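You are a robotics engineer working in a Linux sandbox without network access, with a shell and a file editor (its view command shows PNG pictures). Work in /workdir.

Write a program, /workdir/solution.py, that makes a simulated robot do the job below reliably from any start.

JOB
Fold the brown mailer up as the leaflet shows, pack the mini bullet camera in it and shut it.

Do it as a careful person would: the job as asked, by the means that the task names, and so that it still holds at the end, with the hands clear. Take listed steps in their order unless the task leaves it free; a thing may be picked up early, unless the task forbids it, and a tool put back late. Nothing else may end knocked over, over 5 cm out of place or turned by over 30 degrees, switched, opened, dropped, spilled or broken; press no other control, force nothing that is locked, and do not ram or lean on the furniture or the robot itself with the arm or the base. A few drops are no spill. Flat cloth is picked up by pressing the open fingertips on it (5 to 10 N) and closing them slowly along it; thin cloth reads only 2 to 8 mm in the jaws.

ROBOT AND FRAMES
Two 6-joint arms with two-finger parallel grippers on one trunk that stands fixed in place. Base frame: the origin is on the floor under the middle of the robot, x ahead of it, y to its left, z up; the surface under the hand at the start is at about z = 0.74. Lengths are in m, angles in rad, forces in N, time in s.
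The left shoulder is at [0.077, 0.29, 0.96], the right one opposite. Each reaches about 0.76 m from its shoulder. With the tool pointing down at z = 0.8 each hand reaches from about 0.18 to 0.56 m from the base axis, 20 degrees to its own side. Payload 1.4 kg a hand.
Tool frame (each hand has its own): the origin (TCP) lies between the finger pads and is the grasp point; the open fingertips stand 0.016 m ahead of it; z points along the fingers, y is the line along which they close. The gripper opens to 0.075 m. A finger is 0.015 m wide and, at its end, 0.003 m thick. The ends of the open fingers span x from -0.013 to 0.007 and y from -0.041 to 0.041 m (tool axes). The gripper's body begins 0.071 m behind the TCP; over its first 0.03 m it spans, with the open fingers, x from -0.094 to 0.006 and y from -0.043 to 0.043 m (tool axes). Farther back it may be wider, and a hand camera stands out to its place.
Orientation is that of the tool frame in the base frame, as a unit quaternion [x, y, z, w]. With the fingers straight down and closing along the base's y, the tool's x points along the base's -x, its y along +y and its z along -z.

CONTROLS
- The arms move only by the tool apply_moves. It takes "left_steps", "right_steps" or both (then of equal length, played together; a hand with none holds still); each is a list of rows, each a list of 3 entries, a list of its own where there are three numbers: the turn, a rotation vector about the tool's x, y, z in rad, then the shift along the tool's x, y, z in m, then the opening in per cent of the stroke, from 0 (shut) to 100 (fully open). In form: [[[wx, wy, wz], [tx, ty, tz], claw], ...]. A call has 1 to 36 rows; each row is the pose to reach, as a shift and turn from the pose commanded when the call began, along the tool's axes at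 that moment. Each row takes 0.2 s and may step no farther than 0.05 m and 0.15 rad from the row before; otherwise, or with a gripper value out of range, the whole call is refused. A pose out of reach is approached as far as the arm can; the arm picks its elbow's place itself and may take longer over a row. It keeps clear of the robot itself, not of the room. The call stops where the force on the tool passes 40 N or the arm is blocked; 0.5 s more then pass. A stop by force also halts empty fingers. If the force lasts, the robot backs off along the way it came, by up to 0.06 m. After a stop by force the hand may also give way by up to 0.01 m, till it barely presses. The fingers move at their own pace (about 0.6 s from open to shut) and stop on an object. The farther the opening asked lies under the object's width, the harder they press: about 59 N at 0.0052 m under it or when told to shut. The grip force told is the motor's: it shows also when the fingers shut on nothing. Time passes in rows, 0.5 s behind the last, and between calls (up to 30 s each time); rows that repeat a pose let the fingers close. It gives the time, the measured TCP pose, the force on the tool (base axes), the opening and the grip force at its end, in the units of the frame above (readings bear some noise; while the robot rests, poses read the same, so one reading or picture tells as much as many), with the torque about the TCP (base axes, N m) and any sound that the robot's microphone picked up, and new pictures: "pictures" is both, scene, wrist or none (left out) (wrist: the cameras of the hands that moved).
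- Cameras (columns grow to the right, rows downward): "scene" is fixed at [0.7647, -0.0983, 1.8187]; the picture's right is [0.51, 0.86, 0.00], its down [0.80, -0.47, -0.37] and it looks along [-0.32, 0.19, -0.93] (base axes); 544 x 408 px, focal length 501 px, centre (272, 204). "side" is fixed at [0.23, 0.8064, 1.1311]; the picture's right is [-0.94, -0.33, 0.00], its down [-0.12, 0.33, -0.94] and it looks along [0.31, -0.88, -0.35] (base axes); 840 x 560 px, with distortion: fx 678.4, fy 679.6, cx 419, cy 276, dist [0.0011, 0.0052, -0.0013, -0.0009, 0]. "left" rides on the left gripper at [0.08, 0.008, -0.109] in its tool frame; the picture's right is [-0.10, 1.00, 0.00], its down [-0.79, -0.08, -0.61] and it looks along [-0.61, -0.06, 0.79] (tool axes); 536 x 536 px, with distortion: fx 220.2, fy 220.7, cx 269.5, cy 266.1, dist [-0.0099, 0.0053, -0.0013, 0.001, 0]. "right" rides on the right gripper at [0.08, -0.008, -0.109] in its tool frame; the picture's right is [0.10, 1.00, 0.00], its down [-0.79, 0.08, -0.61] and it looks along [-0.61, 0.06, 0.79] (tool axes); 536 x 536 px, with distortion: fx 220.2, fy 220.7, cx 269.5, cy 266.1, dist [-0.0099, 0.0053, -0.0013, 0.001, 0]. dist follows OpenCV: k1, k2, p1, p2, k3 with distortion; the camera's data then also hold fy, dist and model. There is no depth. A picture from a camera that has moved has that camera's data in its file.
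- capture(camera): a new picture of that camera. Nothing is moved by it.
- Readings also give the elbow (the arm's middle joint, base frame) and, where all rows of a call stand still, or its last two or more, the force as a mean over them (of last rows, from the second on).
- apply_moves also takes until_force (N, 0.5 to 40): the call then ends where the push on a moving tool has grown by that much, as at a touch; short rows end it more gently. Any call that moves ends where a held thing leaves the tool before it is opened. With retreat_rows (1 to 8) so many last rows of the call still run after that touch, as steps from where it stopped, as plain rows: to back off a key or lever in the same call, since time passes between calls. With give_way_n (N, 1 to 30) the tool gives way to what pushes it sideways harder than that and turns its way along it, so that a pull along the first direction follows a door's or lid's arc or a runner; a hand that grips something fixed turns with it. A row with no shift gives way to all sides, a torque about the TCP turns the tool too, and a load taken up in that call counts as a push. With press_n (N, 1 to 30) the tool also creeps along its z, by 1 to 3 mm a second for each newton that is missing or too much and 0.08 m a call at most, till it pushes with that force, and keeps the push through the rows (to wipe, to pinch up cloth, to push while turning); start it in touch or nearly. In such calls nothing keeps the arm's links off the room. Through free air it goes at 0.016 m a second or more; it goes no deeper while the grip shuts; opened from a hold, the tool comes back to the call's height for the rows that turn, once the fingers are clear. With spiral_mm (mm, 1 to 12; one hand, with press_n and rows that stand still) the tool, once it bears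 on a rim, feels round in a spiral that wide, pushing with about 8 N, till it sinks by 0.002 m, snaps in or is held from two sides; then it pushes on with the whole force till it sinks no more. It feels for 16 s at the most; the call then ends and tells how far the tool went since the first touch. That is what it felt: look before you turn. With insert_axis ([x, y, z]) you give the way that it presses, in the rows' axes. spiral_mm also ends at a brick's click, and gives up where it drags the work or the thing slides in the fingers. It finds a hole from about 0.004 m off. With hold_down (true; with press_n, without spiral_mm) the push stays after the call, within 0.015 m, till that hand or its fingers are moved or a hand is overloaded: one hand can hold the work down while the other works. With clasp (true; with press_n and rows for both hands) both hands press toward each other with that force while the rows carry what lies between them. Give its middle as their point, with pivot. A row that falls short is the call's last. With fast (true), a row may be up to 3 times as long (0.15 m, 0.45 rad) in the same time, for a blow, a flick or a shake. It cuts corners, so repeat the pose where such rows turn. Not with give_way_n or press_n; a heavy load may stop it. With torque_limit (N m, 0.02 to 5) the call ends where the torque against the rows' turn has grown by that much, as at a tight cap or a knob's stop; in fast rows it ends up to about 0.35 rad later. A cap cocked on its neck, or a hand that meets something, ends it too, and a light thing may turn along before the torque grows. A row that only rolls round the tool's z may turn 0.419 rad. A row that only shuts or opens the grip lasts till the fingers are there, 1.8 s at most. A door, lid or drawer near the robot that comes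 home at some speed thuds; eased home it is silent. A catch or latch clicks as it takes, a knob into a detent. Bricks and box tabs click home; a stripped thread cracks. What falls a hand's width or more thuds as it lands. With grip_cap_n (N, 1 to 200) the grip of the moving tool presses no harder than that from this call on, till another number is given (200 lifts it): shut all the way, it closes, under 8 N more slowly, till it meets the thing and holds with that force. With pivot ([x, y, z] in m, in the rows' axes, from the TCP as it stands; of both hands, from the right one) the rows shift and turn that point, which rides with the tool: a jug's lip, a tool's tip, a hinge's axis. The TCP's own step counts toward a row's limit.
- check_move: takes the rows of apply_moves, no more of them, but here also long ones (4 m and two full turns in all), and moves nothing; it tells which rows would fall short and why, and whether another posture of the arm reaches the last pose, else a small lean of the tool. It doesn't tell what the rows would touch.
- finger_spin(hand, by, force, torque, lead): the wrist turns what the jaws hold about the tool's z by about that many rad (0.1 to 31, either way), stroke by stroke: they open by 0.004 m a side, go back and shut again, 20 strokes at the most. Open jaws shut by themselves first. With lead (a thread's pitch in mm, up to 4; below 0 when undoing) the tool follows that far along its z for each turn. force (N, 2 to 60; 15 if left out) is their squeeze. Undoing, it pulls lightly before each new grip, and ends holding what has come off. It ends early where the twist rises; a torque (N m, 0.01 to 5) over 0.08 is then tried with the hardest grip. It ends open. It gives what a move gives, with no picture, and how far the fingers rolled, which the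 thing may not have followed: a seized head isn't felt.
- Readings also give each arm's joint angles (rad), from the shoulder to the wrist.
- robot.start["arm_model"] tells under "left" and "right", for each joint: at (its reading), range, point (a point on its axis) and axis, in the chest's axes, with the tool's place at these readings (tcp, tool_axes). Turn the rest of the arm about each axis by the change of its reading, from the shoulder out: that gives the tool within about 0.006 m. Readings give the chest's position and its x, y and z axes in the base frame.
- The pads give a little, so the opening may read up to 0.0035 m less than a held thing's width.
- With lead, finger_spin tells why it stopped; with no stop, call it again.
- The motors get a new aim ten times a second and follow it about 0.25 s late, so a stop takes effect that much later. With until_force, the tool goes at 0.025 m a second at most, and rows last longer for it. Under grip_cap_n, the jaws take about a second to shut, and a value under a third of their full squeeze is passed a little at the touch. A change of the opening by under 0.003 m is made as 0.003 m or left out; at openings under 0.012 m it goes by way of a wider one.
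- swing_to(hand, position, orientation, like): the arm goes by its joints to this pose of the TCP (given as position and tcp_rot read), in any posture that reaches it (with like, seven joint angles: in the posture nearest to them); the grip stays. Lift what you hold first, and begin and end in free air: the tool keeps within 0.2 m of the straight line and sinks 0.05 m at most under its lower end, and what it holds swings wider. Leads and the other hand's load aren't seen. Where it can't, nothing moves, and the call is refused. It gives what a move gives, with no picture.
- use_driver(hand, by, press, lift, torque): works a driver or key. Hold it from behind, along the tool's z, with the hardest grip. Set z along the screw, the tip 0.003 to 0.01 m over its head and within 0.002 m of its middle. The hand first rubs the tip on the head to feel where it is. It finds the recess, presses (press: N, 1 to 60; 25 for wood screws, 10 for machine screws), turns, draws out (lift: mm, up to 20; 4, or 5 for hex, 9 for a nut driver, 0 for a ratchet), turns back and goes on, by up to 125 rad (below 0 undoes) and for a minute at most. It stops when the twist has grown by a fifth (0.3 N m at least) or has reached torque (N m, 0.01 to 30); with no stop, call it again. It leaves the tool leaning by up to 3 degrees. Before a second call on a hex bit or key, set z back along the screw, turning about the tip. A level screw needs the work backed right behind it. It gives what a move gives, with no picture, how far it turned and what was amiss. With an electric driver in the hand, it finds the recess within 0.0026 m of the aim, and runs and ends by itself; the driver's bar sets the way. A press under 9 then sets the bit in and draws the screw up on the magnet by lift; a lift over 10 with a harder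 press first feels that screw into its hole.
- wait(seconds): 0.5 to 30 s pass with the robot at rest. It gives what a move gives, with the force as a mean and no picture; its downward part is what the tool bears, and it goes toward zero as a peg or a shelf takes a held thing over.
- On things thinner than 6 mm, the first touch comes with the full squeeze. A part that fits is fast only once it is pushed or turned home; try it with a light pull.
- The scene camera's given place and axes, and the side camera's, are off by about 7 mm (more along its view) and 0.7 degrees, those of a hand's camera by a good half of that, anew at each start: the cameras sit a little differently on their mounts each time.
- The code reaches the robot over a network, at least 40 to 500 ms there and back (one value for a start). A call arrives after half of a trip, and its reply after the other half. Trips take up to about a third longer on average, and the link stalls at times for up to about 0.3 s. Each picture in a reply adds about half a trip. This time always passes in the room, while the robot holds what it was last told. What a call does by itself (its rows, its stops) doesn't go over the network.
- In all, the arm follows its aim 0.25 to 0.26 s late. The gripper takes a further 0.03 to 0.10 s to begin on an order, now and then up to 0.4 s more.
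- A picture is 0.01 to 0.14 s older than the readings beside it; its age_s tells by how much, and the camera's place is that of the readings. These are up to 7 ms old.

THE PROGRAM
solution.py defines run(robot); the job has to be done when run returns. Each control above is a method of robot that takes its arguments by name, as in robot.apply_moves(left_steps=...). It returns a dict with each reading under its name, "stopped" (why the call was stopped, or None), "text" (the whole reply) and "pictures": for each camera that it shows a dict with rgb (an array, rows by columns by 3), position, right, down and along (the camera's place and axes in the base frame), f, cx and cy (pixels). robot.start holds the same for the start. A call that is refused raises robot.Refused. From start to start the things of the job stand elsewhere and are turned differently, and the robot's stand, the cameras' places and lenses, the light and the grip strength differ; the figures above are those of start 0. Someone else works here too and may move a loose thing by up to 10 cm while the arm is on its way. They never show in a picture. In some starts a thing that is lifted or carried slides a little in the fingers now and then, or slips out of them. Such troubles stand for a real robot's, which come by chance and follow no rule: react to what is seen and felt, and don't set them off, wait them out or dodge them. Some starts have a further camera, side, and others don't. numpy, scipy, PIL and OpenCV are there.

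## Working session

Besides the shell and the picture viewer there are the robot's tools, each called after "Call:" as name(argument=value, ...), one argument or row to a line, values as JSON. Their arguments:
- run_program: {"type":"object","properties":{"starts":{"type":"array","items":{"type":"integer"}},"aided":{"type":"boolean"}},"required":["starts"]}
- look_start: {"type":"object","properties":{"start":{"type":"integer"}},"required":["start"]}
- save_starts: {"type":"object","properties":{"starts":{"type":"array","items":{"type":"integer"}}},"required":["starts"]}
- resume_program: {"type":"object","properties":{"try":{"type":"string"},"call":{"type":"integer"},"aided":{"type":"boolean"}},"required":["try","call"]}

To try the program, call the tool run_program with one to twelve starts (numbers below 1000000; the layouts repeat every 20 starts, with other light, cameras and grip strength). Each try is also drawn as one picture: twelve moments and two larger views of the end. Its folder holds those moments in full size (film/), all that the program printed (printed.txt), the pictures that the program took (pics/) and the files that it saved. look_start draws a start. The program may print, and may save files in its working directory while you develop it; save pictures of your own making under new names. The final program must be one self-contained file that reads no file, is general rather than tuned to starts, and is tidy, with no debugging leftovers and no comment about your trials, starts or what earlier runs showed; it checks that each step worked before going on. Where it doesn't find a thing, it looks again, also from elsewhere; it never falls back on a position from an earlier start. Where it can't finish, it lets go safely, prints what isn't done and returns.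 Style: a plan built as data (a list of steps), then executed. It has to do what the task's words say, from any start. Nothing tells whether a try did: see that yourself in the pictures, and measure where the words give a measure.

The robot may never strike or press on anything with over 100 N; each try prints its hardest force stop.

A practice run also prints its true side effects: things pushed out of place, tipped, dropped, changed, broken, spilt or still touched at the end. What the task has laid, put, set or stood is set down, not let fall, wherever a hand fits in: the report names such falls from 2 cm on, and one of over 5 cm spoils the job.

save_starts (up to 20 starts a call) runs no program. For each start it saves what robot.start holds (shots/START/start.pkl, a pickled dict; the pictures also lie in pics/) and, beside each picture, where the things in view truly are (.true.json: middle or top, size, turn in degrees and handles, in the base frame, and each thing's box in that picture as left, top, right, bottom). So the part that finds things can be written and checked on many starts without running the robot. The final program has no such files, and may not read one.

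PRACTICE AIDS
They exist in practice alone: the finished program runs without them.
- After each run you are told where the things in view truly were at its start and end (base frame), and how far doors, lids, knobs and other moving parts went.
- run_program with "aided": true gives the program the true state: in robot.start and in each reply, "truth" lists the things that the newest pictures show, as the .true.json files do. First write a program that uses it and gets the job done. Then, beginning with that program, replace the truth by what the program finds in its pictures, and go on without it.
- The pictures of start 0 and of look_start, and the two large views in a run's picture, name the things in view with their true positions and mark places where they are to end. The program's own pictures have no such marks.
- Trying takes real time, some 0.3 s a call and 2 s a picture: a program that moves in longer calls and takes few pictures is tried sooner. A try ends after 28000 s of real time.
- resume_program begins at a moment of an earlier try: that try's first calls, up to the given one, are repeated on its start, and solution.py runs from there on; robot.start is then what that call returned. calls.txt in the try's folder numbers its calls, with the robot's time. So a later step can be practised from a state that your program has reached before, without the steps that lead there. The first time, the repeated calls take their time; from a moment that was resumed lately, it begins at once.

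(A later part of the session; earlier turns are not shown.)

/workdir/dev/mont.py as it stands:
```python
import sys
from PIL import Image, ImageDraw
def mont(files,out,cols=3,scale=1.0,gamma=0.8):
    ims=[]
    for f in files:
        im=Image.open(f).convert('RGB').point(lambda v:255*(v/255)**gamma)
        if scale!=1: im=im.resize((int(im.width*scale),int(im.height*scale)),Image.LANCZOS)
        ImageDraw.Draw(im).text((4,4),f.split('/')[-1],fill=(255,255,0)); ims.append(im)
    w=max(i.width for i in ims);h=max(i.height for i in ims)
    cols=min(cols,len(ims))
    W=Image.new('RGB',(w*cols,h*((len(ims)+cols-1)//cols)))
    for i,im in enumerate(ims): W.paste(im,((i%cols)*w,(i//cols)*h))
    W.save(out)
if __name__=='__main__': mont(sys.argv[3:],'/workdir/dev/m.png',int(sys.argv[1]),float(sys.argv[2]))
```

Call:
run_program(
  starts=[62,63,65,66,68,69,70,71],
  aided=true,
)

```text
start 62: the program ran to its end; ended at 413 s after 259 calls; force stops 0; side effects: none; picture: runs/087_start62/film.png
truly, at the start (base frame, m): brown mailer middle [0.272, 0.145, 0.741], turned -101.0 degrees; mini bullet camera middle [0.378, -0.123, 0.761], turned -137.0 degrees; brown mailer inside top [0.276, 0.144, 0.743], turned -101.0 degrees; brown mailer right wall top middle [0.243, -0.007, 0.741], turned to 0.0 degrees (shut 90.0, open 0.0); brown mailer right inner wall middle [0.237, -0.038, 0.741], turned to 0.0 degrees (shut 90.0, open 0.0); brown mailer right outer wall middle [0.249, 0.025, 0.741], turned to -0.0 degrees (shut 90.0, open 0.0); brown mailer right back ear middle [0.331, 0.018, 0.741], turned to 0.0 degrees (shut 90.0, open 0.0); brown mailer right front ear middle [0.17, 0.049, 0.741], turned to -0.0 degrees (shut 90.0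, open 0.0); brown mailer left outer wall middle [0.295, 0.265, 0.741], turned to -0.0 degrees (shut 90.0, open 0.0); brown mailer left back ear middle [0.373, 0.241, 0.741], turned to 0.0 degrees (shut 90.0, open 0.0); brown mailer left wall top middle [0.301, 0.297, 0.741], turned to 0.0 degrees (shut 90.0, open 0.0); brown mailer back wall middle [0.354, 0.13, 0.741], turned to -0.0 degrees (shut 90.0, open 0.0); brown mailer right lid wing middle [0.415, 0.013, 0.741], turned to 0.0 degrees (shut 90.0, open 0.0); brown mailer left inner wall middle [0.307, 0.328, 0.741], turned to 0.0 degrees (shut 90.0, open 0.0); brown mailer left front ear middle [0.213, 0.272, 0.741], turned to -0.0 degrees (shut 90.0, open 0.0); brown mailer left lid wing middle [0.453, 0.216, 0.741], turned to 0.0 degrees (shut 90.0, open 0.0)
truly, at the end (base frame, m): brown mailer middle [0.432, 0.02, 0.741], turned -103.0 degrees; mini bullet camera middle [0.408, -0.41, 0.761], turned 179.0 degrees; brown mailer inside top [0.436, 0.019, 0.743], turned -103.0 degrees; brown mailer right inner wall middle [0.39, -0.162, 0.742], turned to -0.0 degrees (shut 90.0, open 0.0); brown mailer left front ear middle [0.378, 0.148, 0.747], turned to 1.2 degrees (shut 90.0, open 0.0); brown mailer left inner wall middle [0.473, 0.202, 0.742], turned to -0.0 degrees (shut 90.0, open 0.0); brown mailer right wall top middle [0.397, -0.131, 0.742], turned to -0.0 degrees (shut 90.0, open 0.0); brown mailer left wall top middle [0.466, 0.171, 0.742], turned to 0.9 degrees (shut 90.0, open 0.0); brown mailer right lid wing middle [0.516, -0.105, 0.838], turned to 0.1 degrees (shut 90.0, open 0.0); brown mailer left outer wall middle [0.459, 0.139, 0.742], turned to 0.0 degrees (shut 90.0, open 0.0);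 brown mailer right outer wall middle [0.405, -0.1, 0.742], turned to 0.0 degrees (shut 90.0, open 0.0); brown mailer right back ear middle [0.473, -0.106, 0.766], turned to -0.2 degrees (shut 90.0, open 0.0); brown mailer right front ear middle [0.328, -0.073, 0.747], turned to 0.4 degrees (shut 90.0, open 0.0); brown mailer left back ear middle [0.515, 0.115, 0.77], turned to 22.5 degrees (shut 90.0, open 0.0); brown mailer left lid wing middle [0.562, 0.096, 0.838], turned to -0.9 degrees (shut 90.0, open 0.0); brown mailer front wall middle [0.352, 0.038, 0.747], turned to 11.2 degrees (shut 90.0, open 0.0)
truly, parts that move: brown mailer right wall top turns from 90 (shut) to 0 (open) degrees: 0 at the start, -0.1 to 0 on the way, -0 at the end; brown mailer right inner wall turns from 90 (shut) to 0 (open) degrees: 0 at the start, 0 to 0 on the way, -0 at the end; brown mailer right outer wall turns from 90 (shut) to 0 (open) degrees: -0 at the start, -0 to 0.5 on the way, 0 at the end; brown mailer right back ear turns from 90 (shut) to 0 (open) degrees: 0 at the start, -0.2 to 0.1 on the way, -0.2 at the end; brown mailer right front ear turns from 90 (shut) to 0 (open) degrees: -0 at the start, -0 to 0.4 on the way, 0.4 at the end; brown mailer left outer wall turns from 90 (shut) to 0 (open) degrees: -0 at the start, -2.1 to 1.9 on the way, 0 at the end; brown mailer left back ear turns from 90 (shut) to 0 (open) degrees: 0 at the start, 0 to 97.9 on the way, 22.5 at the end; brown mailer left wall top turns from 90 (shut) to 0 (open) degrees: 0 at the start, 0 to 1.8 on the way, 0.9 at the end
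lift the front wall: the left arm was stopped in row 9 (left hand): the arm was blocked (hand on something outside); the commanded pose is now the measured one
lift the front wall: the left arm was stopped in row 9 (left hand): the arm was blocked (hand on something outside); the commanded pose is now the measured one
lift the front wall: the left arm was stopped in row 9 (left hand): the arm was blocked (hand on something outside); the commanded pose is now the measured one
lift the front wall: the left arm was stopped in row 9 (left hand): the arm was blocked (hand on something outside); the commanded pose is now the measured one
lift the front wall: the left arm was stopped in row 9 (left hand): the arm was blocked (hand on something outside); the commanded pose is now the measured one
lift the front wall: the left arm was stopped in row 9 (left hand): the arm was blocked (hand on something outside); the commanded pose is now the measured one
left ['lift the front wall']

start 63: the program ran to its end; ended at 604 s after 433 calls; force stops 0; side effects: none; picture: runs/087_start63/film.png
truly, at the start (base frame, m): brown mailer middle [0.38, 0.175, 0.741], turned -62.0 degrees; mini bullet camera middle [0.518, -0.121, 0.761], turned 93.0 degrees; brown mailer inside top [0.383, 0.177, 0.743], turned -62.0 degrees; brown mailer left outer wall middle [0.323, 0.284, 0.741], turned to -0.0 degrees (shut 90.0, open 0.0); brown mailer left front ear middle [0.255, 0.238, 0.741], turned to -0.0 degrees (shut 90.0, open 0.0); brown mailer left wall top middle [0.308, 0.312, 0.741], turned to 0.0 degrees (shut 90.0, open 0.0); brown mailer front wall middle [0.306, 0.137, 0.741], turned to 0.0 degrees (shut 90.0, open 0.0); brown mailer left inner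 wall middle [0.294, 0.34, 0.741], turned to 0.0 degrees (shut 90.0, open 0.0); brown mailer left back ear middle [0.4, 0.313, 0.741], turned to 0.0 degrees (shut 90.0, open 0.0); brown mailer back wall middle [0.454, 0.213, 0.741], turned to -0.0 degrees (shut 90.0, open 0.0); brown mailer left lid wing middle [0.478, 0.343, 0.741], turned to 0.0 degrees (shut 90.0, open 0.0); brown mailer right front ear middle [0.36, 0.036, 0.741], turned to -0.0 degrees (shut 90.0, open 0.0); brown mailer lid middle [0.526, 0.251, 0.741], turned to -0.0 degrees (shut 90.0, open 0.0); brown mailer right outer wall middle [0.436, 0.066, 0.741], turned to -0.0 degrees (shut 90.0, open 0.0); brown mailer right back ear middle [0.505, 0.112, 0.741], turned to 0.0 degrees (shut 90.0, open 0.0); brown mailer right wall top middle [0.451, 0.038, 0.741], turned to 0.0 degrees (shut 90.0, open 0.0)
truly, at the end (base frame, m): brown mailer middle [0.414, 0.017, 0.741], turned -93.0 degrees; mini bullet camera middle [0.425, -0.413, 0.761], turned 1.0 degrees; brown mailer inside top [0.418, 0.017, 0.743], turned -93.0 degrees; brown mailer left lid wing middle [0.478, 0.117, 0.852], turned to -0.9 degrees (shut 90.0, open 0.0); brown mailer right wall top middle [0.407, -0.112, 0.79], turned to 50.5 degrees (shut 90.0, open 0.0); brown mailer left wall top middle [0.418, 0.107, 0.8], turned to 83.8 degrees (shut 90.0, open 0.0); brown mailer right lid wing middle [0.467, -0.089, 0.852], turned to 0.2 degrees (shut 90.0, open 0.0); brown mailer left front ear middle [0.387, 0.108, 0.77], turned to 89.5 degrees (shut 90.0, open 0.0); brown mailer right inner wall middle [0.408, -0.084, 0.8], turned to 64.3 degrees (shut 90.0, open 0.0); brown mailer left outer wall middle [0.418, 0.11, 0.771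], turned to 89.5 degrees (shut 90.0, open 0.0); brown mailer left inner wall middle [0.418, 0.103, 0.772], turned to 95.5 degrees (shut 90.0, open 0.0); brown mailer right outer wall middle [0.408, -0.095, 0.764], turned to 51.3 degrees (shut 90.0, open 0.0); brown mailer left back ear middle [0.45, 0.105, 0.77], turned to 89.5 degrees (shut 90.0, open 0.0); brown mailer right front ear middle [0.377, -0.073, 0.77], turned to 84.9 degrees (shut 90.0, open 0.0); brown mailer tuck flap middle [0.477, 0.013, 0.929], turned to -0.0 degrees (shut 90.0, open 0.0); brown mailer lid middle [0.473, 0.014, 0.852], turned to -0.9 degrees (shut 90.0, open 0.0)
truly, parts that move: brown mailer left outer wall turns from 90 (shut) to 0 (open) degrees: -0 at the start, -1.2 to 90.3 on the way, 89.5 at the end; brown mailer left front ear turns from 90 (shut) to 0 (open) degrees: -0 at the start, -40.9 to 154.1 on the way, 89.5 at the end; brown mailer left wall top turns from 90 (shut) to 0 (open) degrees: 0 at the start, -0.1 to 97.6 on the way, 83.8 at the end; brown mailer front wall turns from 90 (shut) to 0 (open) degrees: 0 at the start, 0 to 150.5 on the way, 88.1 at the end; brown mailer left inner wall turns from 90 (shut) to 0 (open) degrees: 0 at the start, -0.1 to 111 on the way, 95.5 at the end; brown mailer left back ear turns from 90 (shut) to 0 (open) degrees: 0 at the start, 0 to 155.4 on the way, 89.5 at the end; brown mailer back wall turns from 90 (shut) to 0 (open) degrees: -0 at the start, -0 to 129 on the way, 87.8 at the end; brown mailer left lid wing turns from 90 (shut) to 0 (open) degrees: 0 at the start, -14.9 to 0.2 on the way, -0.9 at the end
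left ['click the right tabs into their slots']

start 65: the program ran to its end; ended at 905 s after 610 calls; force stops 0; side effects: none; picture: runs/087_start65/film.png
truly, at the start (base frame, m): brown mailer middle [0.297, 0.05, 0.741], turned -95.0 degrees; mini bullet camera middle [0.393, -0.268, 0.761], turned 108.0 degrees; brown mailer inside top [0.301, 0.05, 0.743], turned -95.0 degrees; brown mailer right inner wall middle [0.281, -0.136, 0.741], turned to 0.0 degrees (shut 90.0, open 0.0); brown mailer right wall top middle [0.284, -0.104, 0.741], turned to 0.0 degrees (shut 90.0, open 0.0); brown mailer right back ear middle [0.369, -0.07, 0.741], turned to 0.0 degrees (shut 90.0, open 0.0); brown mailer right outer wall middle [0.287, -0.072, 0.741], turned to -0.0 degrees (shut 90.0, open 0.0); brown mailer left outer wall middle [0.308, 0.172, 0.741], turned to -0.0 degrees (shut 90.0, open 0.0); brown mailer left wall top middle [0.311, 0.204, 0.741], turned to 0.0 degrees (shut 90.0, open 0.0); brown mailer left back ear middle [0.389, 0.156, 0.741], turned to 0.0 degrees (shut 90.0, open 0.0); brown mailer left front ear middle [0.226, 0.171, 0.741], turned to -0.0 degrees (shut 90.0, open 0.0); brown mailer back wall middle [0.38, 0.043, 0.741], turned to -0.0 degrees (shut 90.0, open 0.0); brown mailer right lid wing middle [0.453, -0.067, 0.741], turned to 0.0 degrees (shut 90.0, open 0.0); brown mailer left inner wall middle [0.314, 0.236, 0.741], turned to 0.0 degrees (shut 90.0, open 0.0); brown mailer front wall middle [0.215, 0.058, 0.741], turned to 0.0 degrees (shut 90.0, open 0.0); brown mailer right front ear middle [0.206, -0.056, 0.741], turned to -0.0 degrees (shut 90.0, open 0.0)
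truly, at the end (base frame, m): brown mailer middle [0.423, 0.018, 0.741], turned -92.0 degrees; brown mailer left wall top middle [0.426, 0.108, 0.8], turned to 85.0 degrees (shut 90.0, open 0.0); brown mailer left outer wall middle [0.426, 0.111, 0.771], turned to 89.5 degrees (shut 90.0, open 0.0); brown mailer left inner wall middle [0.426, 0.104, 0.772], turned to 94.2 degrees (shut 90.0, open 0.0); brown mailer left lid wing middle [0.426, 0.1, 0.776], turned to 89.0 degrees (shut 90.0, open 0.0); brown mailer right wall top middle [0.421, -0.072, 0.799], turned to 93.8 degrees (shut 90.0, open 0.0); brown mailer right outer wall middle [0.421, -0.076, 0.771], turned to 89.6 degrees (shut 90.0, open 0.0); brown mailer right inner wall middle [0.421, -0.069, 0.771], turned to 86.4 degrees (shut 90.0, open 0.0); brown mailer right lid wing middle [0.422, -0.065, 0.776], turned to 88.0 degrees (shut 90.0, open 0.0); brown mailer lid middle [0.424, 0.018, 0.797], turned to 91.2 degrees (shut 90.0, open 0.0); brown mailer front wall middle [0.369, 0.019, 0.77], turned to 89.2 degrees (shut 90.0, open 0.0); brown mailer tuck flap middle [0.372, 0.019, 0.769], turned to 88.3 degrees (shut 90.0, open 0.0); brown mailer back wall middle [0.477, 0.016, 0.771], turned to 91.3 degrees (shut 90.0, open 0.0); mailer leaflet middle [0.696, 0.036, 0.873], turned -86.0 degrees
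truly, parts that move: brown mailer right inner wall turns from 90 (shut) to 0 (open) degrees: 0 at the start, 0 to 110 on the way, 86.4 at the end; brown mailer right wall top turns from 90 (shut) to 0 (open) degrees: 0 at the start, 0 to 98.1 on the way, 93.8 at the end; brown mailer right back ear turns from 90 (shut) to 0 (open) degrees: 0 at the start, -0.4 to 156.6 on the way, 89.5 at the end; brown mailer right outer wall turns from 90 (shut) to 0 (open) degrees: -0 at the start, -0 to 90.5 on the way, 89.6 at the end; brown mailer left outer wall turns from 90 (shut) to 0 (open) degrees: -0 at the start, -2.8 to 90.3 on the way, 89.5 at the end; brown mailer left wall top turns from 90 (shut) to 0 (open) degrees: 0 at the start, -0.1 to 93.3 on the way, 85 at the end; brown mailer left back ear turns from 90 (shut) to 0 (open) degrees: 0 at the start, 0 to 152.5 on the way, 89.5 at the end; brown mailer left front ear turns from 90 (shut) to 0 (open) degrees: -0 at the start, -31.4 to 148.3 on the way, 89.5 at the end
left []

start 66: the program ran to its end; ended at 1103 s after 609 calls; force stops 3, the hardest at 44 N; side effects: none; picture: runs/087_start66/film.png
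truly, at the start (base frame, m): brown mailer middle [0.384, 0.15, 0.741], turned -68.0 degrees; mini bullet camera middle [0.474, -0.173, 0.761], turned -87.0 degrees; brown mailer inside top [0.388, 0.152, 0.743], turned -68.0 degrees; brown mailer front wall middle [0.307, 0.119, 0.741], turned to 0.0 degrees (shut 90.0, open 0.0); brown mailer left front ear middle [0.265, 0.224, 0.741], turned to -0.0 degrees (shut 90.0, open 0.0); brown mailer left outer wall middle [0.337, 0.264, 0.741], turned to -0.0 degrees (shut 90.0, open 0.0); brown mailer left wall top middle [0.325, 0.293, 0.741], turned to 0.0 degrees (shut 90.0, open 0.0); brown mailer left inner wall middle [0.313, 0.323, 0.741], turned to 0.0 degrees (shut 90.0, open 0.0); brown mailer right front ear middle [0.352, 0.014, 0.741], turned to -0.0 degrees (shut 90.0, open 0.0); brown mailer back wall middle [0.461, 0.182, 0.741], turned to -0.0 degrees (shut 90.0, open 0.0); brown mailer left back ear middle [0.416, 0.287, 0.741], turned to 0.0 degrees (shut 90.0, open 0.0); brown mailer right outer wall middle [0.431, 0.037, 0.741], turned to -0.0 degrees (shut 90.0, open 0.0); brown mailer right wall top middle [0.443, 0.007, 0.741], turned to 0.0 degrees (shut 90.0, open 0.0); brown mailer right back ear middle [0.503, 0.077, 0.741], turned to 0.0 degrees (shut 90.0, open 0.0); brown mailer lid middle [0.536, 0.213, 0.741], turned to -0.0 degrees (shut 90.0, open 0.0); brown mailer left lid wing middle [0.497, 0.309, 0.741], turned to 0.0 degrees (shut 90.0, open 0.0)
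truly, at the end (base frame, m): brown mailer left wall top middle [0.412, 0.103, 0.8], turned to 83.2 degrees (shut 90.0, open 0.0); brown mailer left outer wall middle [0.412, 0.107, 0.771], turned to 89.6 degrees (shut 90.0, open 0.0); brown mailer left lid wing middle [0.413, 0.096, 0.776], turned to 89.0 degrees (shut 90.0, open 0.0); brown mailer right wall top middle [0.413, -0.077, 0.8], turned to 83.9 degrees (shut 90.0, open 0.0); brown mailer right outer wall middle [0.413, -0.08, 0.771], turned to 89.5 degrees (shut 90.0, open 0.0); brown mailer right inner wall middle [0.413, -0.073, 0.772], turned to 95.4 degrees (shut 90.0, open 0.0); brown mailer right lid wing middle [0.414, -0.069, 0.776], turned to 89.0 degrees (shut 90.0, open 0.0); brown mailer lid middle [0.413, 0.013, 0.797], turned to 91.2 degrees (shut 90.0, open 0.0); brown mailer front wall middle [0.358, 0.013, 0.77], turned to 89.3 degrees (shut 90.0, open 0.0); brown mailer tuck flap middle [0.361, 0.013, 0.77], turned to 88.5 degrees (shut 90.0, open 0.0); brown mailer back wall middle [0.466, 0.013, 0.771], turned to 91.2 degrees (shut 90.0, open 0.0)
truly, parts that move: brown mailer front wall turns from 90 (shut) to 0 (open) degrees: 0 at the start, 0 to 146.7 on the way, 89.3 at the end; brown mailer left front ear turns from 90 (shut) to 0 (open) degrees: -0 at the start, -27.9 to 157 on the way, 89.5 at the end; brown mailer left outer wall turns from 90 (shut) to 0 (open) degrees: -0 at the start, -2.2 to 90.3 on the way, 89.6 at the end; brown mailer left wall top turns from 90 (shut) to 0 (open) degrees: 0 at the start, 0 to 97.7 on the way, 83.2 at the end; brown mailer left inner wall turns from 90 (shut) to 0 (open) degrees: 0 at the start, 0 to 111.1 on the way, 96.1 at the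 end; brown mailer right front ear turns from 90 (shut) to 0 (open) degrees: -0 at the start, -27.9 to 154 on the way, 89.5 at the end; brown mailer back wall turns from 90 (shut) to 0 (open) degrees: -0 at the start, -0 to 129.5 on the way, 91.2 at the end; brown mailer left back ear turns from 90 (shut) to 0 (open) degrees: 0 at the start, 0 to 155.4 on the way, 89.5 at the end
set the front wall upright: the right arm was stopped in row 3 (left hand): the force on the tool passed its limit at 40 N (the readings are from after the stop); the commanded pose is now the measured one
left []

start 68: the program ran to its end; ended at 1045 s after 660 calls; force stops 0; side effects: none; picture: runs/087_start68/film.png
truly, at the start (base frame, m): brown mailer middle [0.282, 0.057, 0.741], turned -108.0 degrees; mini bullet camera middle [0.475, -0.231, 0.761], turned 125.0 degrees; brown mailer inside top [0.286, 0.056, 0.743], turned -108.0 degrees; brown mailer left outer wall middle [0.32, 0.174, 0.741], turned to -0.0 degrees (shut 90.0, open 0.0); brown mailer left wall top middle [0.33, 0.205, 0.741], turned to 0.0 degrees (shut 90.0, open 0.0); brown mailer left front ear middle [0.24, 0.191, 0.741], turned to -0.0 degrees (shut 90.0, open 0.0); brown mailer left back ear middle [0.395, 0.141, 0.741], turned to 0.0 degrees (shut 90.0, open 0.0); brown mailer front wall middle [0.204, 0.083, 0.741], turned to 0.0 degrees (shut 90.0, open 0.0); brown mailer back wall middle [0.362, 0.032, 0.741], turned to -0.0 degrees (shut 90.0, open 0.0); brown mailer left inner wall middle [0.34, 0.235, 0.741], turned to 0.0 degrees (shut 90.0, open 0.0); brown mailer left lid wing middle [0.471, 0.105, 0.741], turned to 0.0 degrees (shut 90.0, open 0.0); brown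 mailer lid middle [0.439, 0.007, 0.741], turned to -0.0 degrees (shut 90.0, open 0.0); brown mailer right outer wall middle [0.245, -0.059, 0.741], turned to -0.0 degrees (shut 90.0, open 0.0); brown mailer right front ear middle [0.17, -0.026, 0.741], turned to -0.0 degrees (shut 90.0, open 0.0); brown mailer right back ear middle [0.325, -0.076, 0.741], turned to 0.0 degrees (shut 90.0, open 0.0); brown mailer right wall top middle [0.235, -0.09, 0.741], turned to 0.0 degrees (shut 90.0, open 0.0)
truly, at the end (base frame, m): brown mailer middle [0.426, 0.046, 0.741], turned -88.0 degrees; brown mailer left wall top middle [0.423, 0.136, 0.8], turned to 82.8 degrees (shut 90.0, open 0.0); brown mailer left outer wall middle [0.423, 0.14, 0.771], turned to 89.6 degrees (shut 90.0, open 0.0); brown mailer left inner wall middle [0.423, 0.133, 0.772], turned to 96.5 degrees (shut 90.0, open 0.0); brown mailer left lid wing middle [0.424, 0.129, 0.776], turned to 89.0 degrees (shut 90.0, open 0.0); brown mailer right wall top middle [0.429, -0.044, 0.8], turned to 84.0 degrees (shut 90.0, open 0.0); brown mailer right outer wall middle [0.429, -0.047, 0.771], turned to 89.5 degrees (shut 90.0, open 0.0); brown mailer right inner wall middle [0.429, -0.04, 0.772], turned to 95.3 degrees (shut 90.0, open 0.0); brown mailer right lid wing middle [0.43, -0.036, 0.776], turned to 89.0 degrees (shut 90.0, open 0.0); brown mailer lid middle [0.426, 0.046, 0.797], turned to 91.3 degrees (shut 90.0, open 0.0); brown mailer front wall middle [0.372, 0.044, 0.77], turned to 89.2 degrees (shut 90.0, open 0.0); brown mailer tuck flap middle [0.375, 0.044, 0.769], turned to 88.3 degrees (shut 90.0, open 0.0); brown mailer back wall middle [0.479, 0.048, 0.771], turned to 91.2 degrees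 (shut 90.0, open 0.0)
truly, parts that move: brown mailer left outer wall turns from 90 (shut) to 0 (open) degrees: -0 at the start, -1.4 to 90.1 on the way, 89.6 at the end; brown mailer left wall top turns from 90 (shut) to 0 (open) degrees: 0 at the start, 0 to 97.6 on the way, 82.8 at the end; brown mailer left front ear turns from 90 (shut) to 0 (open) degrees: -0 at the start, -26.6 to 151.3 on the way, 89.5 at the end; brown mailer left back ear turns from 90 (shut) to 0 (open) degrees: 0 at the start, 0 to 156.7 on the way, 89.5 at the end; brown mailer front wall turns from 90 (shut) to 0 (open) degrees: 0 at the start, 0 to 146.1 on the way, 89.2 at the end; brown mailer back wall turns from 90 (shut) to 0 (open) degrees: -0 at the start, -0.1 to 129.9 on the way, 91.2 at the end; brown mailer left inner wall turns from 90 (shut) to 0 (open) degrees: 0 at the start, 0 to 109.5 on the way, 96.5 at the end; brown mailer left lid wing turns from 90 (shut) to 0 (open) degrees: 0 at the start, -14.9 to 162.8 on the way, 89 at the end
left []

start 69: the program ran to its end; ended at 909 s after 671 calls; force stops 2, the hardest at 44 N; side effects: none; picture: runs/087_start69/film.png
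truly, at the start (base frame, m): brown mailer middle [0.405, 0.043, 0.741], turned -63.0 degrees; mini bullet camera middle [0.512, -0.253, 0.761], turned 73.0 degrees; brown mailer inside top [0.409, 0.045, 0.743], turned -63.0 degrees; brown mailer left front ear middle [0.281, 0.108, 0.741], turned to -0.0 degrees (shut 90.0, open 0.0); brown mailer left outer wall middle [0.351, 0.153, 0.741], turned to -0.0 degrees (shut 90.0, open 0.0); brown mailer left wall top middle [0.336, 0.182, 0.741], turned to 0.0 degrees (shut 90.0, open 0.0); brown mailer left inner wall middle [0.322, 0.21, 0.741], turned to 0.0 degrees (shut 90.0, open 0.0); brown mailer front wall middle [0.331, 0.006, 0.741], turned to 0.0 degrees (shut 90.0, open 0.0); brown mailer left back ear middle [0.428, 0.181, 0.741], turned to 0.0 degrees (shut 90.0, open 0.0); brown mailer back wall middle [0.48, 0.08, 0.741], turned to -0.0 degrees (shut 90.0, open 0.0); brown mailer left lid wing middle [0.507, 0.209, 0.741], turned to 0.0 degrees (shut 90.0, open 0.0); brown mailer right front ear middle [0.383, -0.095, 0.741], turned to -0.0 degrees (shut 90.0, open 0.0); brown mailer right outer wall middle [0.46, -0.067, 0.741], turned to -0.0 degrees (shut 90.0, open 0.0); brown mailer lid middle [0.552, 0.116, 0.741], turned to -0.0 degrees (shut 90.0, open 0.0); brown mailer right back ear middle [0.529, -0.022, 0.741], turned to 0.0 degrees (shut 90.0, open 0.0); brown mailer right wall top middle [0.474, -0.096, 0.741], turned to 0.0 degrees (shut 90.0, open 0.0)
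truly, at the end (base frame, m): brown mailer left wall top middle [0.422, 0.106, 0.8], turned to 82.6 degrees (shut 90.0, open 0.0); brown mailer left outer wall middle [0.423, 0.109, 0.771], turned to 89.6 degrees (shut 90.0, open 0.0); brown mailer left inner wall middle [0.422, 0.102, 0.772], turned to 96.7 degrees (shut 90.0, open 0.0); brown mailer left lid wing middle [0.422, 0.098, 0.776], turned to 89.0 degrees (shut 90.0, open 0.0); brown mailer right wall top middle [0.41, -0.074, 0.799], turned to 92.8 degrees (shut 90.0, open 0.0); brown mailer right outer wall middle [0.41, -0.077, 0.771], turned to 89.5 degrees (shut 90.0, open 0.0); brown mailer right inner wall middle [0.41, -0.07, 0.771], turned to 86.5 degrees (shut 90.0, open 0.0); brown mailer right lid wing middle [0.411, -0.066, 0.776], turned to 88.9 degrees (shut 90.0, open 0.0); brown mailer lid middle [0.416, 0.016, 0.797], turned to 91.0 degrees (shut 90.0, open 0.0); brown mailer front wall middle [0.362, 0.02, 0.77], turned to 89.2 degrees (shut 90.0, open 0.0); brown mailer tuck flap middle [0.365, 0.019, 0.77], turned to 88.8 degrees (shut 90.0, open 0.0); brown mailer back wall middle [0.469, 0.012, 0.771], turned to 91.2 degrees (shut 90.0, open 0.0)
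truly, parts that move: brown mailer left front ear turns from 90 (shut) to 0 (open) degrees: -0 at the start, -28.8 to 153.3 on the way, 89.5 at the end; brown mailer left outer wall turns from 90 (shut) to 0 (open) degrees: -0 at the start, -2.2 to 90.3 on the way, 89.6 at the end; brown mailer left wall top turns from 90 (shut) to 0 (open) degrees: 0 at the start, -0.1 to 94.1 on the way, 82.6 at the end; brown mailer left inner wall turns from 90 (shut) to 0 (open) degrees: 0 at the start, 0 to 111.1 on the way, 96.7 at the end; brown mailer front wall turns from 90 (shut) to 0 (open) degrees: 0 at the start, 0 to 147.3 on the way, 89.2 at the end; brown mailer left back ear turns from 90 (shut) to 0 (open) degrees: 0 at the start, 0 to 154.2 on the way, 89.5 at the end; brown mailer back wall turns from 90 (shut) to 0 (open) degrees: -0 at the start, -0 to 129.2 on the way, 91.2 at the end; brown mailer left lid wing turns from 90 (shut) to 0 (open) degrees: 0 at the start, -14.7 to 159.7 on the way, 89 at the end
left []

start 70: the program ran to its end; ended at 1008 s after 584 calls; force stops 0; side effects: none; picture: runs/087_start70/film.png
truly, at the start (base frame, m): brown mailer middle [0.301, 0.111, 0.741], turned -74.0 degrees; mini bullet camera middle [0.365, -0.136, 0.761], turned 121.0 degrees; brown mailer inside top [0.305, 0.112, 0.743], turned -74.0 degrees; brown mailer left outer wall middle [0.268, 0.229, 0.741], turned to -0.0 degrees (shut 90.0, open 0.0); brown mailer back wall middle [0.381, 0.133, 0.741], turned to -0.0 degrees (shut 90.0, open 0.0); brown mailer left back ear middle [0.349, 0.242, 0.741], turned to 0.0 degrees (shut 90.0, open 0.0); brown mailer front wall middle [0.221, 0.089, 0.741], turned to 0.0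 degrees (shut 90.0, open 0.0); brown mailer left wall top middle [0.26, 0.26, 0.741], turned to 0.0 degrees (shut 90.0, open 0.0); brown mailer left front ear middle [0.192, 0.199, 0.741], turned to -0.0 degrees (shut 90.0, open 0.0); brown mailer right front ear middle [0.253, -0.02, 0.741], turned to -0.0 degrees (shut 90.0, open 0.0); brown mailer left inner wall middle [0.251, 0.291, 0.741], turned to 0.0 degrees (shut 90.0, open 0.0); brown mailer right inner wall middle [0.351, -0.069, 0.741], turned to 0.0 degrees (shut 90.0, open 0.0); brown mailer right wall top middle [0.342, -0.038, 0.741], turned to 0.0 degrees (shut 90.0, open 0.0); brown mailer right outer wall middle [0.334, -0.007, 0.741], turned to -0.0 degrees (shut 90.0, open 0.0); brown mailer lid middle [0.459, 0.155, 0.741], turned to -0.0 degrees (shut 90.0, open 0.0); brown mailer left lid wing middle [0.432, 0.255, 0.741], turned to 0.0 degrees (shut 90.0, open 0.0)
truly, at the end (base frame, m): brown mailer left wall top middle [0.398, 0.116, 0.8], turned to 84.2 degrees (shut 90.0, open 0.0); brown mailer left outer wall middle [0.398, 0.119, 0.771], turned to 89.5 degrees (shut 90.0, open 0.0); brown mailer left inner wall middle [0.398, 0.112, 0.772], turned to 95.1 degrees (shut 90.0, open 0.0); brown mailer left lid wing middle [0.399, 0.108, 0.776], turned to 89.0 degrees (shut 90.0, open 0.0); brown mailer right wall top middle [0.4, -0.065, 0.8], turned to 84.7 degrees (shut 90.0, open 0.0); brown mailer right outer wall middle [0.4, -0.068, 0.771], turned to 89.5 degrees (shut 90.0, open 0.0); brown mailer right inner wall middle [0.4, -0.061, 0.772], turned to 94.6 degrees (shut 90.0, open 0.0); brown mailer right lid wing middle [0.401, -0.057, 0.776], turned to 89.0 degrees (shut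 90.0, open 0.0); brown mailer lid middle [0.4, 0.026, 0.797], turned to 91.3 degrees (shut 90.0, open 0.0); brown mailer front wall middle [0.345, 0.025, 0.77], turned to 89.2 degrees (shut 90.0, open 0.0); brown mailer tuck flap middle [0.348, 0.025, 0.769], turned to 88.3 degrees (shut 90.0, open 0.0); brown mailer back wall middle [0.453, 0.026, 0.771], turned to 91.2 degrees (shut 90.0, open 0.0); mailer leaflet middle [0.702, 0.13, 0.873], turned -102.0 degrees
truly, parts that move: brown mailer left outer wall turns from 90 (shut) to 0 (open) degrees: -0 at the start, -0.8 to 90.3 on the way, 89.5 at the end; brown mailer back wall turns from 90 (shut) to 0 (open) degrees: -0 at the start, -0 to 129.8 on the way, 91.2 at the end; brown mailer left back ear turns from 90 (shut) to 0 (open) degrees: 0 at the start, 0 to 160.6 on the way, 89.5 at the end; brown mailer front wall turns from 90 (shut) to 0 (open) degrees: 0 at the start, 0 to 150.4 on the way, 89.2 at the end; brown mailer left wall top turns from 90 (shut) to 0 (open) degrees: 0 at the start, 0 to 92.9 on the way, 84.2 at the end; brown mailer left front ear turns from 90 (shut) to 0 (open) degrees: -0 at the start, -41.7 to 153.8 on the way, 89.5 at the end; brown mailer right front ear turns from 90 (shut) to 0 (open) degrees: -0 at the start, -41.7 to 152.2 on the way, 89.5 at the end; brown mailer left inner wall turns from 90 (shut) to 0 (open) degrees: 0 at the start, 0 to 111.4 on the way, 95.1 at the end
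left []

start 71: the program ran to its end; ended at 69 s after 59 calls; force stops 0; side effects: none; picture: runs/087_start71/film.png
truly, at the start (base frame, m): brown mailer middle [0.365, 0.201, 0.741], turned -80.0 degrees; mini bullet camera middle [0.477, -0.078, 0.761], turned -129.0 degrees; brown mailer inside top [0.369, 0.202, 0.743], turned -80.0 degrees; brown mailer left outer wall middle [0.343, 0.322, 0.741], turned to -0.0 degrees (shut 90.0, open 0.0); brown mailer left back ear middle [0.425, 0.328, 0.741], turned to 0.0 degrees (shut 90.0, open 0.0); brown mailer left wall top middle [0.337, 0.354, 0.741], turned to 0.0 degrees (shut 90.0, open 0.0); brown mailer left front ear middle [0.264, 0.299, 0.741], turned to -0.0 degrees (shut 90.0, open 0.0); brown mailer back wall middle [0.447, 0.216, 0.741], turned to -0.0 degrees (shut 90.0, open 0.0); brown mailer left inner wall middle [0.332, 0.385, 0.741], turned to 0.0 degrees (shut 90.0, open 0.0); brown mailer front wall middle [0.283, 0.187, 0.741], turned to 0.0 degrees (shut 90.0, open 0.0); brown mailer left lid wing middle [0.509, 0.332, 0.741], turned to 0.0 degrees (shut 90.0, open 0.0); brown mailer lid middle [0.527, 0.231, 0.741], turned to -0.0 degrees (shut 90.0, open 0.0); brown mailer right outer wall middle [0.387, 0.081, 0.741], turned to -0.0 degrees (shut 90.0, open 0.0); brown mailer right back ear middle [0.465, 0.104, 0.741], turned to 0.0 degrees (shut 90.0, open 0.0); brown mailer right front ear middle [0.305, 0.075, 0.741], turned to -0.0 degrees (shut 90.0, open 0.0); brown mailer right wall top middle [0.392, 0.049, 0.741], turned to 0.0 degrees (shut 90.0, open 0.0)
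truly, at the end (base frame, m): brown mailer middle [0.365, 0.201, 0.741], turned -80.0 degrees; mini bullet camera middle [0.477, -0.078, 0.761], turned -129.0 degrees; brown mailer inside top [0.369, 0.202, 0.743], turned -80.0 degrees; brown mailer left outer wall middle [0.343, 0.322, 0.741], turned to -0.0 degrees (shut 90.0, open 0.0); brown mailer left back ear middle [0.425, 0.328, 0.741], turned to 0.0 degrees (shut 90.0, open 0.0); brown mailer left wall top middle [0.337, 0.354, 0.741], turned to 0.0 degrees (shut 90.0, open 0.0); brown mailer left inner wall middle [0.332, 0.385, 0.741], turned to 0.0 degrees (shut 90.0, open 0.0); brown mailer back wall middle [0.447, 0.216, 0.741], turned to -0.0 degrees (shut 90.0, open 0.0); brown mailer left front ear middle [0.264, 0.299, 0.741], turned to -0.0 degrees (shut 90.0, open 0.0); brown mailer left lid wing middle [0.509, 0.332, 0.741], turned to 0.0 degrees (shut 90.0, open 0.0); brown mailer front wall middle [0.283, 0.187, 0.741], turned to 0.0 degrees (shut 90.0, open 0.0); brown mailer lid middle [0.527, 0.231, 0.741], turned to -0.0 degrees (shut 90.0, open 0.0); brown mailer right back ear middle [0.465, 0.104, 0.741], turned to 0.0 degrees (shut 90.0, open 0.0); brown mailer right outer wall middle [0.387, 0.081, 0.741], turned to -0.0 degrees (shut 90.0, open 0.0); brown mailer tuck flap middle [0.603, 0.244, 0.741], turned to -0.0 degrees (shut 90.0, open 0.0); brown mailer right front ear middle [0.305, 0.075, 0.741], turned to -0.0 degrees (shut 90.0, open 0.0)
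truly, parts that move: brown mailer left outer wall turns from 90 (shut) to 0 (open) degrees: -0 at the start, -0 to -0 on the way, -0 at the end; brown mailer left back ear turns from 90 (shut) to 0 (open) degrees: 0 at the start, 0 to 0 on the way, 0 at the end; brown mailer left wall top turns from 90 (shut) to 0 (open) degrees: 0 at the start, 0 to 0 on the way, 0 at the end; brown mailer left front ear turns from 90 (shut) to 0 (open) degrees: -0 at the start, -0 to -0 on the way, -0 at the end; brown mailer back wall turns from 90 (shut) to 0 (open) degrees: -0 at the start, -0 to -0 on the way, -0 at the end; brown mailer left inner wall turns from 90 (shut) to 0 (open) degrees: 0 at the start, 0 to 0 on the way, 0 at the end; brown mailer front wall turns from 90 (shut) to 0 (open) degrees: 0 at the start, 0 to 0 on the way, 0 at the end; brown mailer left lid wing turns from 90 (shut) to 0 (open) degrees: 0 at the start, 0 to 0 on the way, 0 at the end
find the blank and the bullet camera: the right fingertips do not stand out
find the blank and the bullet camera: the right fingertips do not stand out
find the blank and the bullet camera: the right fingertips do not stand out
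left ['find the blank and the bullet camera']
```

```bash
cd /workdir; cat dev/brief.py; for d in runs/087_*; do echo $d $(grep -c RECOVER $d/dev.txt) $(tail -1 $d/dev.txt); done
```

```text
"""brief.py run [first step] [last step]: dev.txt without the looks that show nothing new"""
import sys,glob,re
a=int(sys.argv[2]) if len(sys.argv)>2 else 0; z=int(sys.argv[3]) if len(sys.argv)>3 else 99
for d in sorted(glob.glob('/workdir/runs/%s_start%s'%(*sys.argv[1].split('s'),'*')[:2])):
    print('==',d.split('/')[-1]); o=''; step=0; pose=None
    for l in open(d+'/dev.txt'):
        l=l.rstrip(); m=re.match(r'S(\d+) #(\d+)',l)
        if m:
            step=int(m[1])
            if a<=step<=z: o+='\nS%s#%s'%m.groups()
            continue
        if not a<=step<=z: continue
        m=re.match(r'  L(\d+) #(\d+) (\w+) q([\d.]+) (\d+)s \|(.*)@(\S+ \S+ \S+)( z\d+)? *(?:\| d (\S+ \S+ \S+))?(.*)',l)
        if m:
            p=[float(x) for x in m[7].split()]; moved=pose is None or max(abs(x-y) for x,y in zip(p,pose))>4
            extra=m[10].strip(); q=float(m[4])
            if m[6].strip() or moved or extra or q<.8 or m[8]:
                o+=' [L%s %s%s%s%s%s]'%(m[1],m[6].strip(),' @'+m[7] if moved else '',m[8] or '',' q%.2f'%q if q<.8 else '',' ERR '+extra if extra else '')
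                if moved: pose=p
            continue
        if 'heard' in l: o+=' <%s>'%' '.join(re.findall('click|thud|crack',l)); continue
        if '   stop #' in l: o+=' <%s %s>'%(l.split(':')[0].strip(),'left-tool' if 'left the tool' in l else 'force' if 'force' in l else 'blocked'); continue
        o+=' {%s}'%l.strip()[:110]
    print(o.strip())
runs/087_start62 6 END ['lift the front wall']
runs/087_start63 0 END ['click the right tabs into their slots']
runs/087_start65 0 END []
runs/087_start66 1 END []
runs/087_start68 0 END []
runs/087_start69 0 END []
runs/087_start70 0 END []
runs/087_start71 3 END ['find the blank and the bullet camera']
```

```bash
cd /workdir && python3 dev/brief.py 087s62 | sed 's/ ERR[^]]*\]/]/g'; python3 dev/brief.py 087s63 14 18; python3 dev/mont.py 4 0.7 $(ls runs/087_start71/pics/*right.png | head -3) $(ls runs/087_start71/pics/*left.png | sed -n 2p)
```

```text
== 087_start62
S0#0 {I0 item 393 -125 44 true 378 -123 761 -137}
S1#12 {I1 item 393 -121 44 true 378 -123 761 -137} {I2 item 417 -417 176 true 408 -410 761 179}
S2#24 [L3  @272 145 -11] [L4 lbe=30]
S3#43 [L6 lbe=50 @307 83 42]
S4#58 [L8 bw=31 lbe=71 @323 36 0] [L10 bw=66 lbe=22 @407 20 -4]
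S5#90 <stop #101 blocked> [L12  @413 19 -7] <stop #117 blocked> [L14 bw=64 @420 19 -9] <stop #132 blocked> [L16  @429 16 -11] [L18 fw=11 bw=61] <stop #163 blocked> {RECOVER #163 the left arm was stopped in row 9 (left hand): the arm was blocked (hand on something outside); t} <stop #180 blocked> {RECOVER #180 the left arm was stopped in row 9 (left hand): the arm was blocked (hand on something outside); t} <stop #198 blocked> {RECOVER #198 the left arm was stopped in row 9 (left hand): the arm was blocked (hand on something outside); t} <stop #216 blocked> {RECOVER #216 the left arm was stopped in row 9 (left hand): the arm was blocked (hand on something outside); t} <stop #233 blocked> {RECOVER #233 the left arm was stopped in row 9 (left hand): the arm was blocked (hand on something outside); t} <stop #250 blocked> {RECOVER #250 the left arm was stopped in row 9 (left hand): the arm was blocked (hand on something outside); t} {END ['lift the front wall']}
== 087_start63
S14#282 [L35  @414 22 -2] [L36 bw=87 rbe=85] [L38 low=11 lwt=6 liw=6] <stop #309 left-tool> <stop #312 left-tool> [L39 fw=86 lfe=90 lbe=90 low=90 lwt=78 liw=101 ERR lfe-3 liw+8]
S15#320 [L40 bw=83 ERR lfe-5 lbe-3 liw+9] <click click> [L41 fw=88 bw=88 lwt=85 liw=94]
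S16#340 [L43  @414 15 -3] [L45 row=9 rwt=4 riw=4 z744] [L46 rfe=90 rbe=90 row=90 rwt=70 riw=109 ERR rfe-5 rbe-4 rwt+5]
S17#373 [L47  ERR rfe-5 rwt+5 riw+4] [L48  ERR rwt+13]
S16#389
S17#389 [L49  ERR rwt+13] [L50 riw=107 ERR rwt+13]
S16#406
S17#406 [L51  ERR rwt+14] [L52  ERR rwt+13]
S16#424
S17#424 {END ['click the right tabs into their slots']}
```

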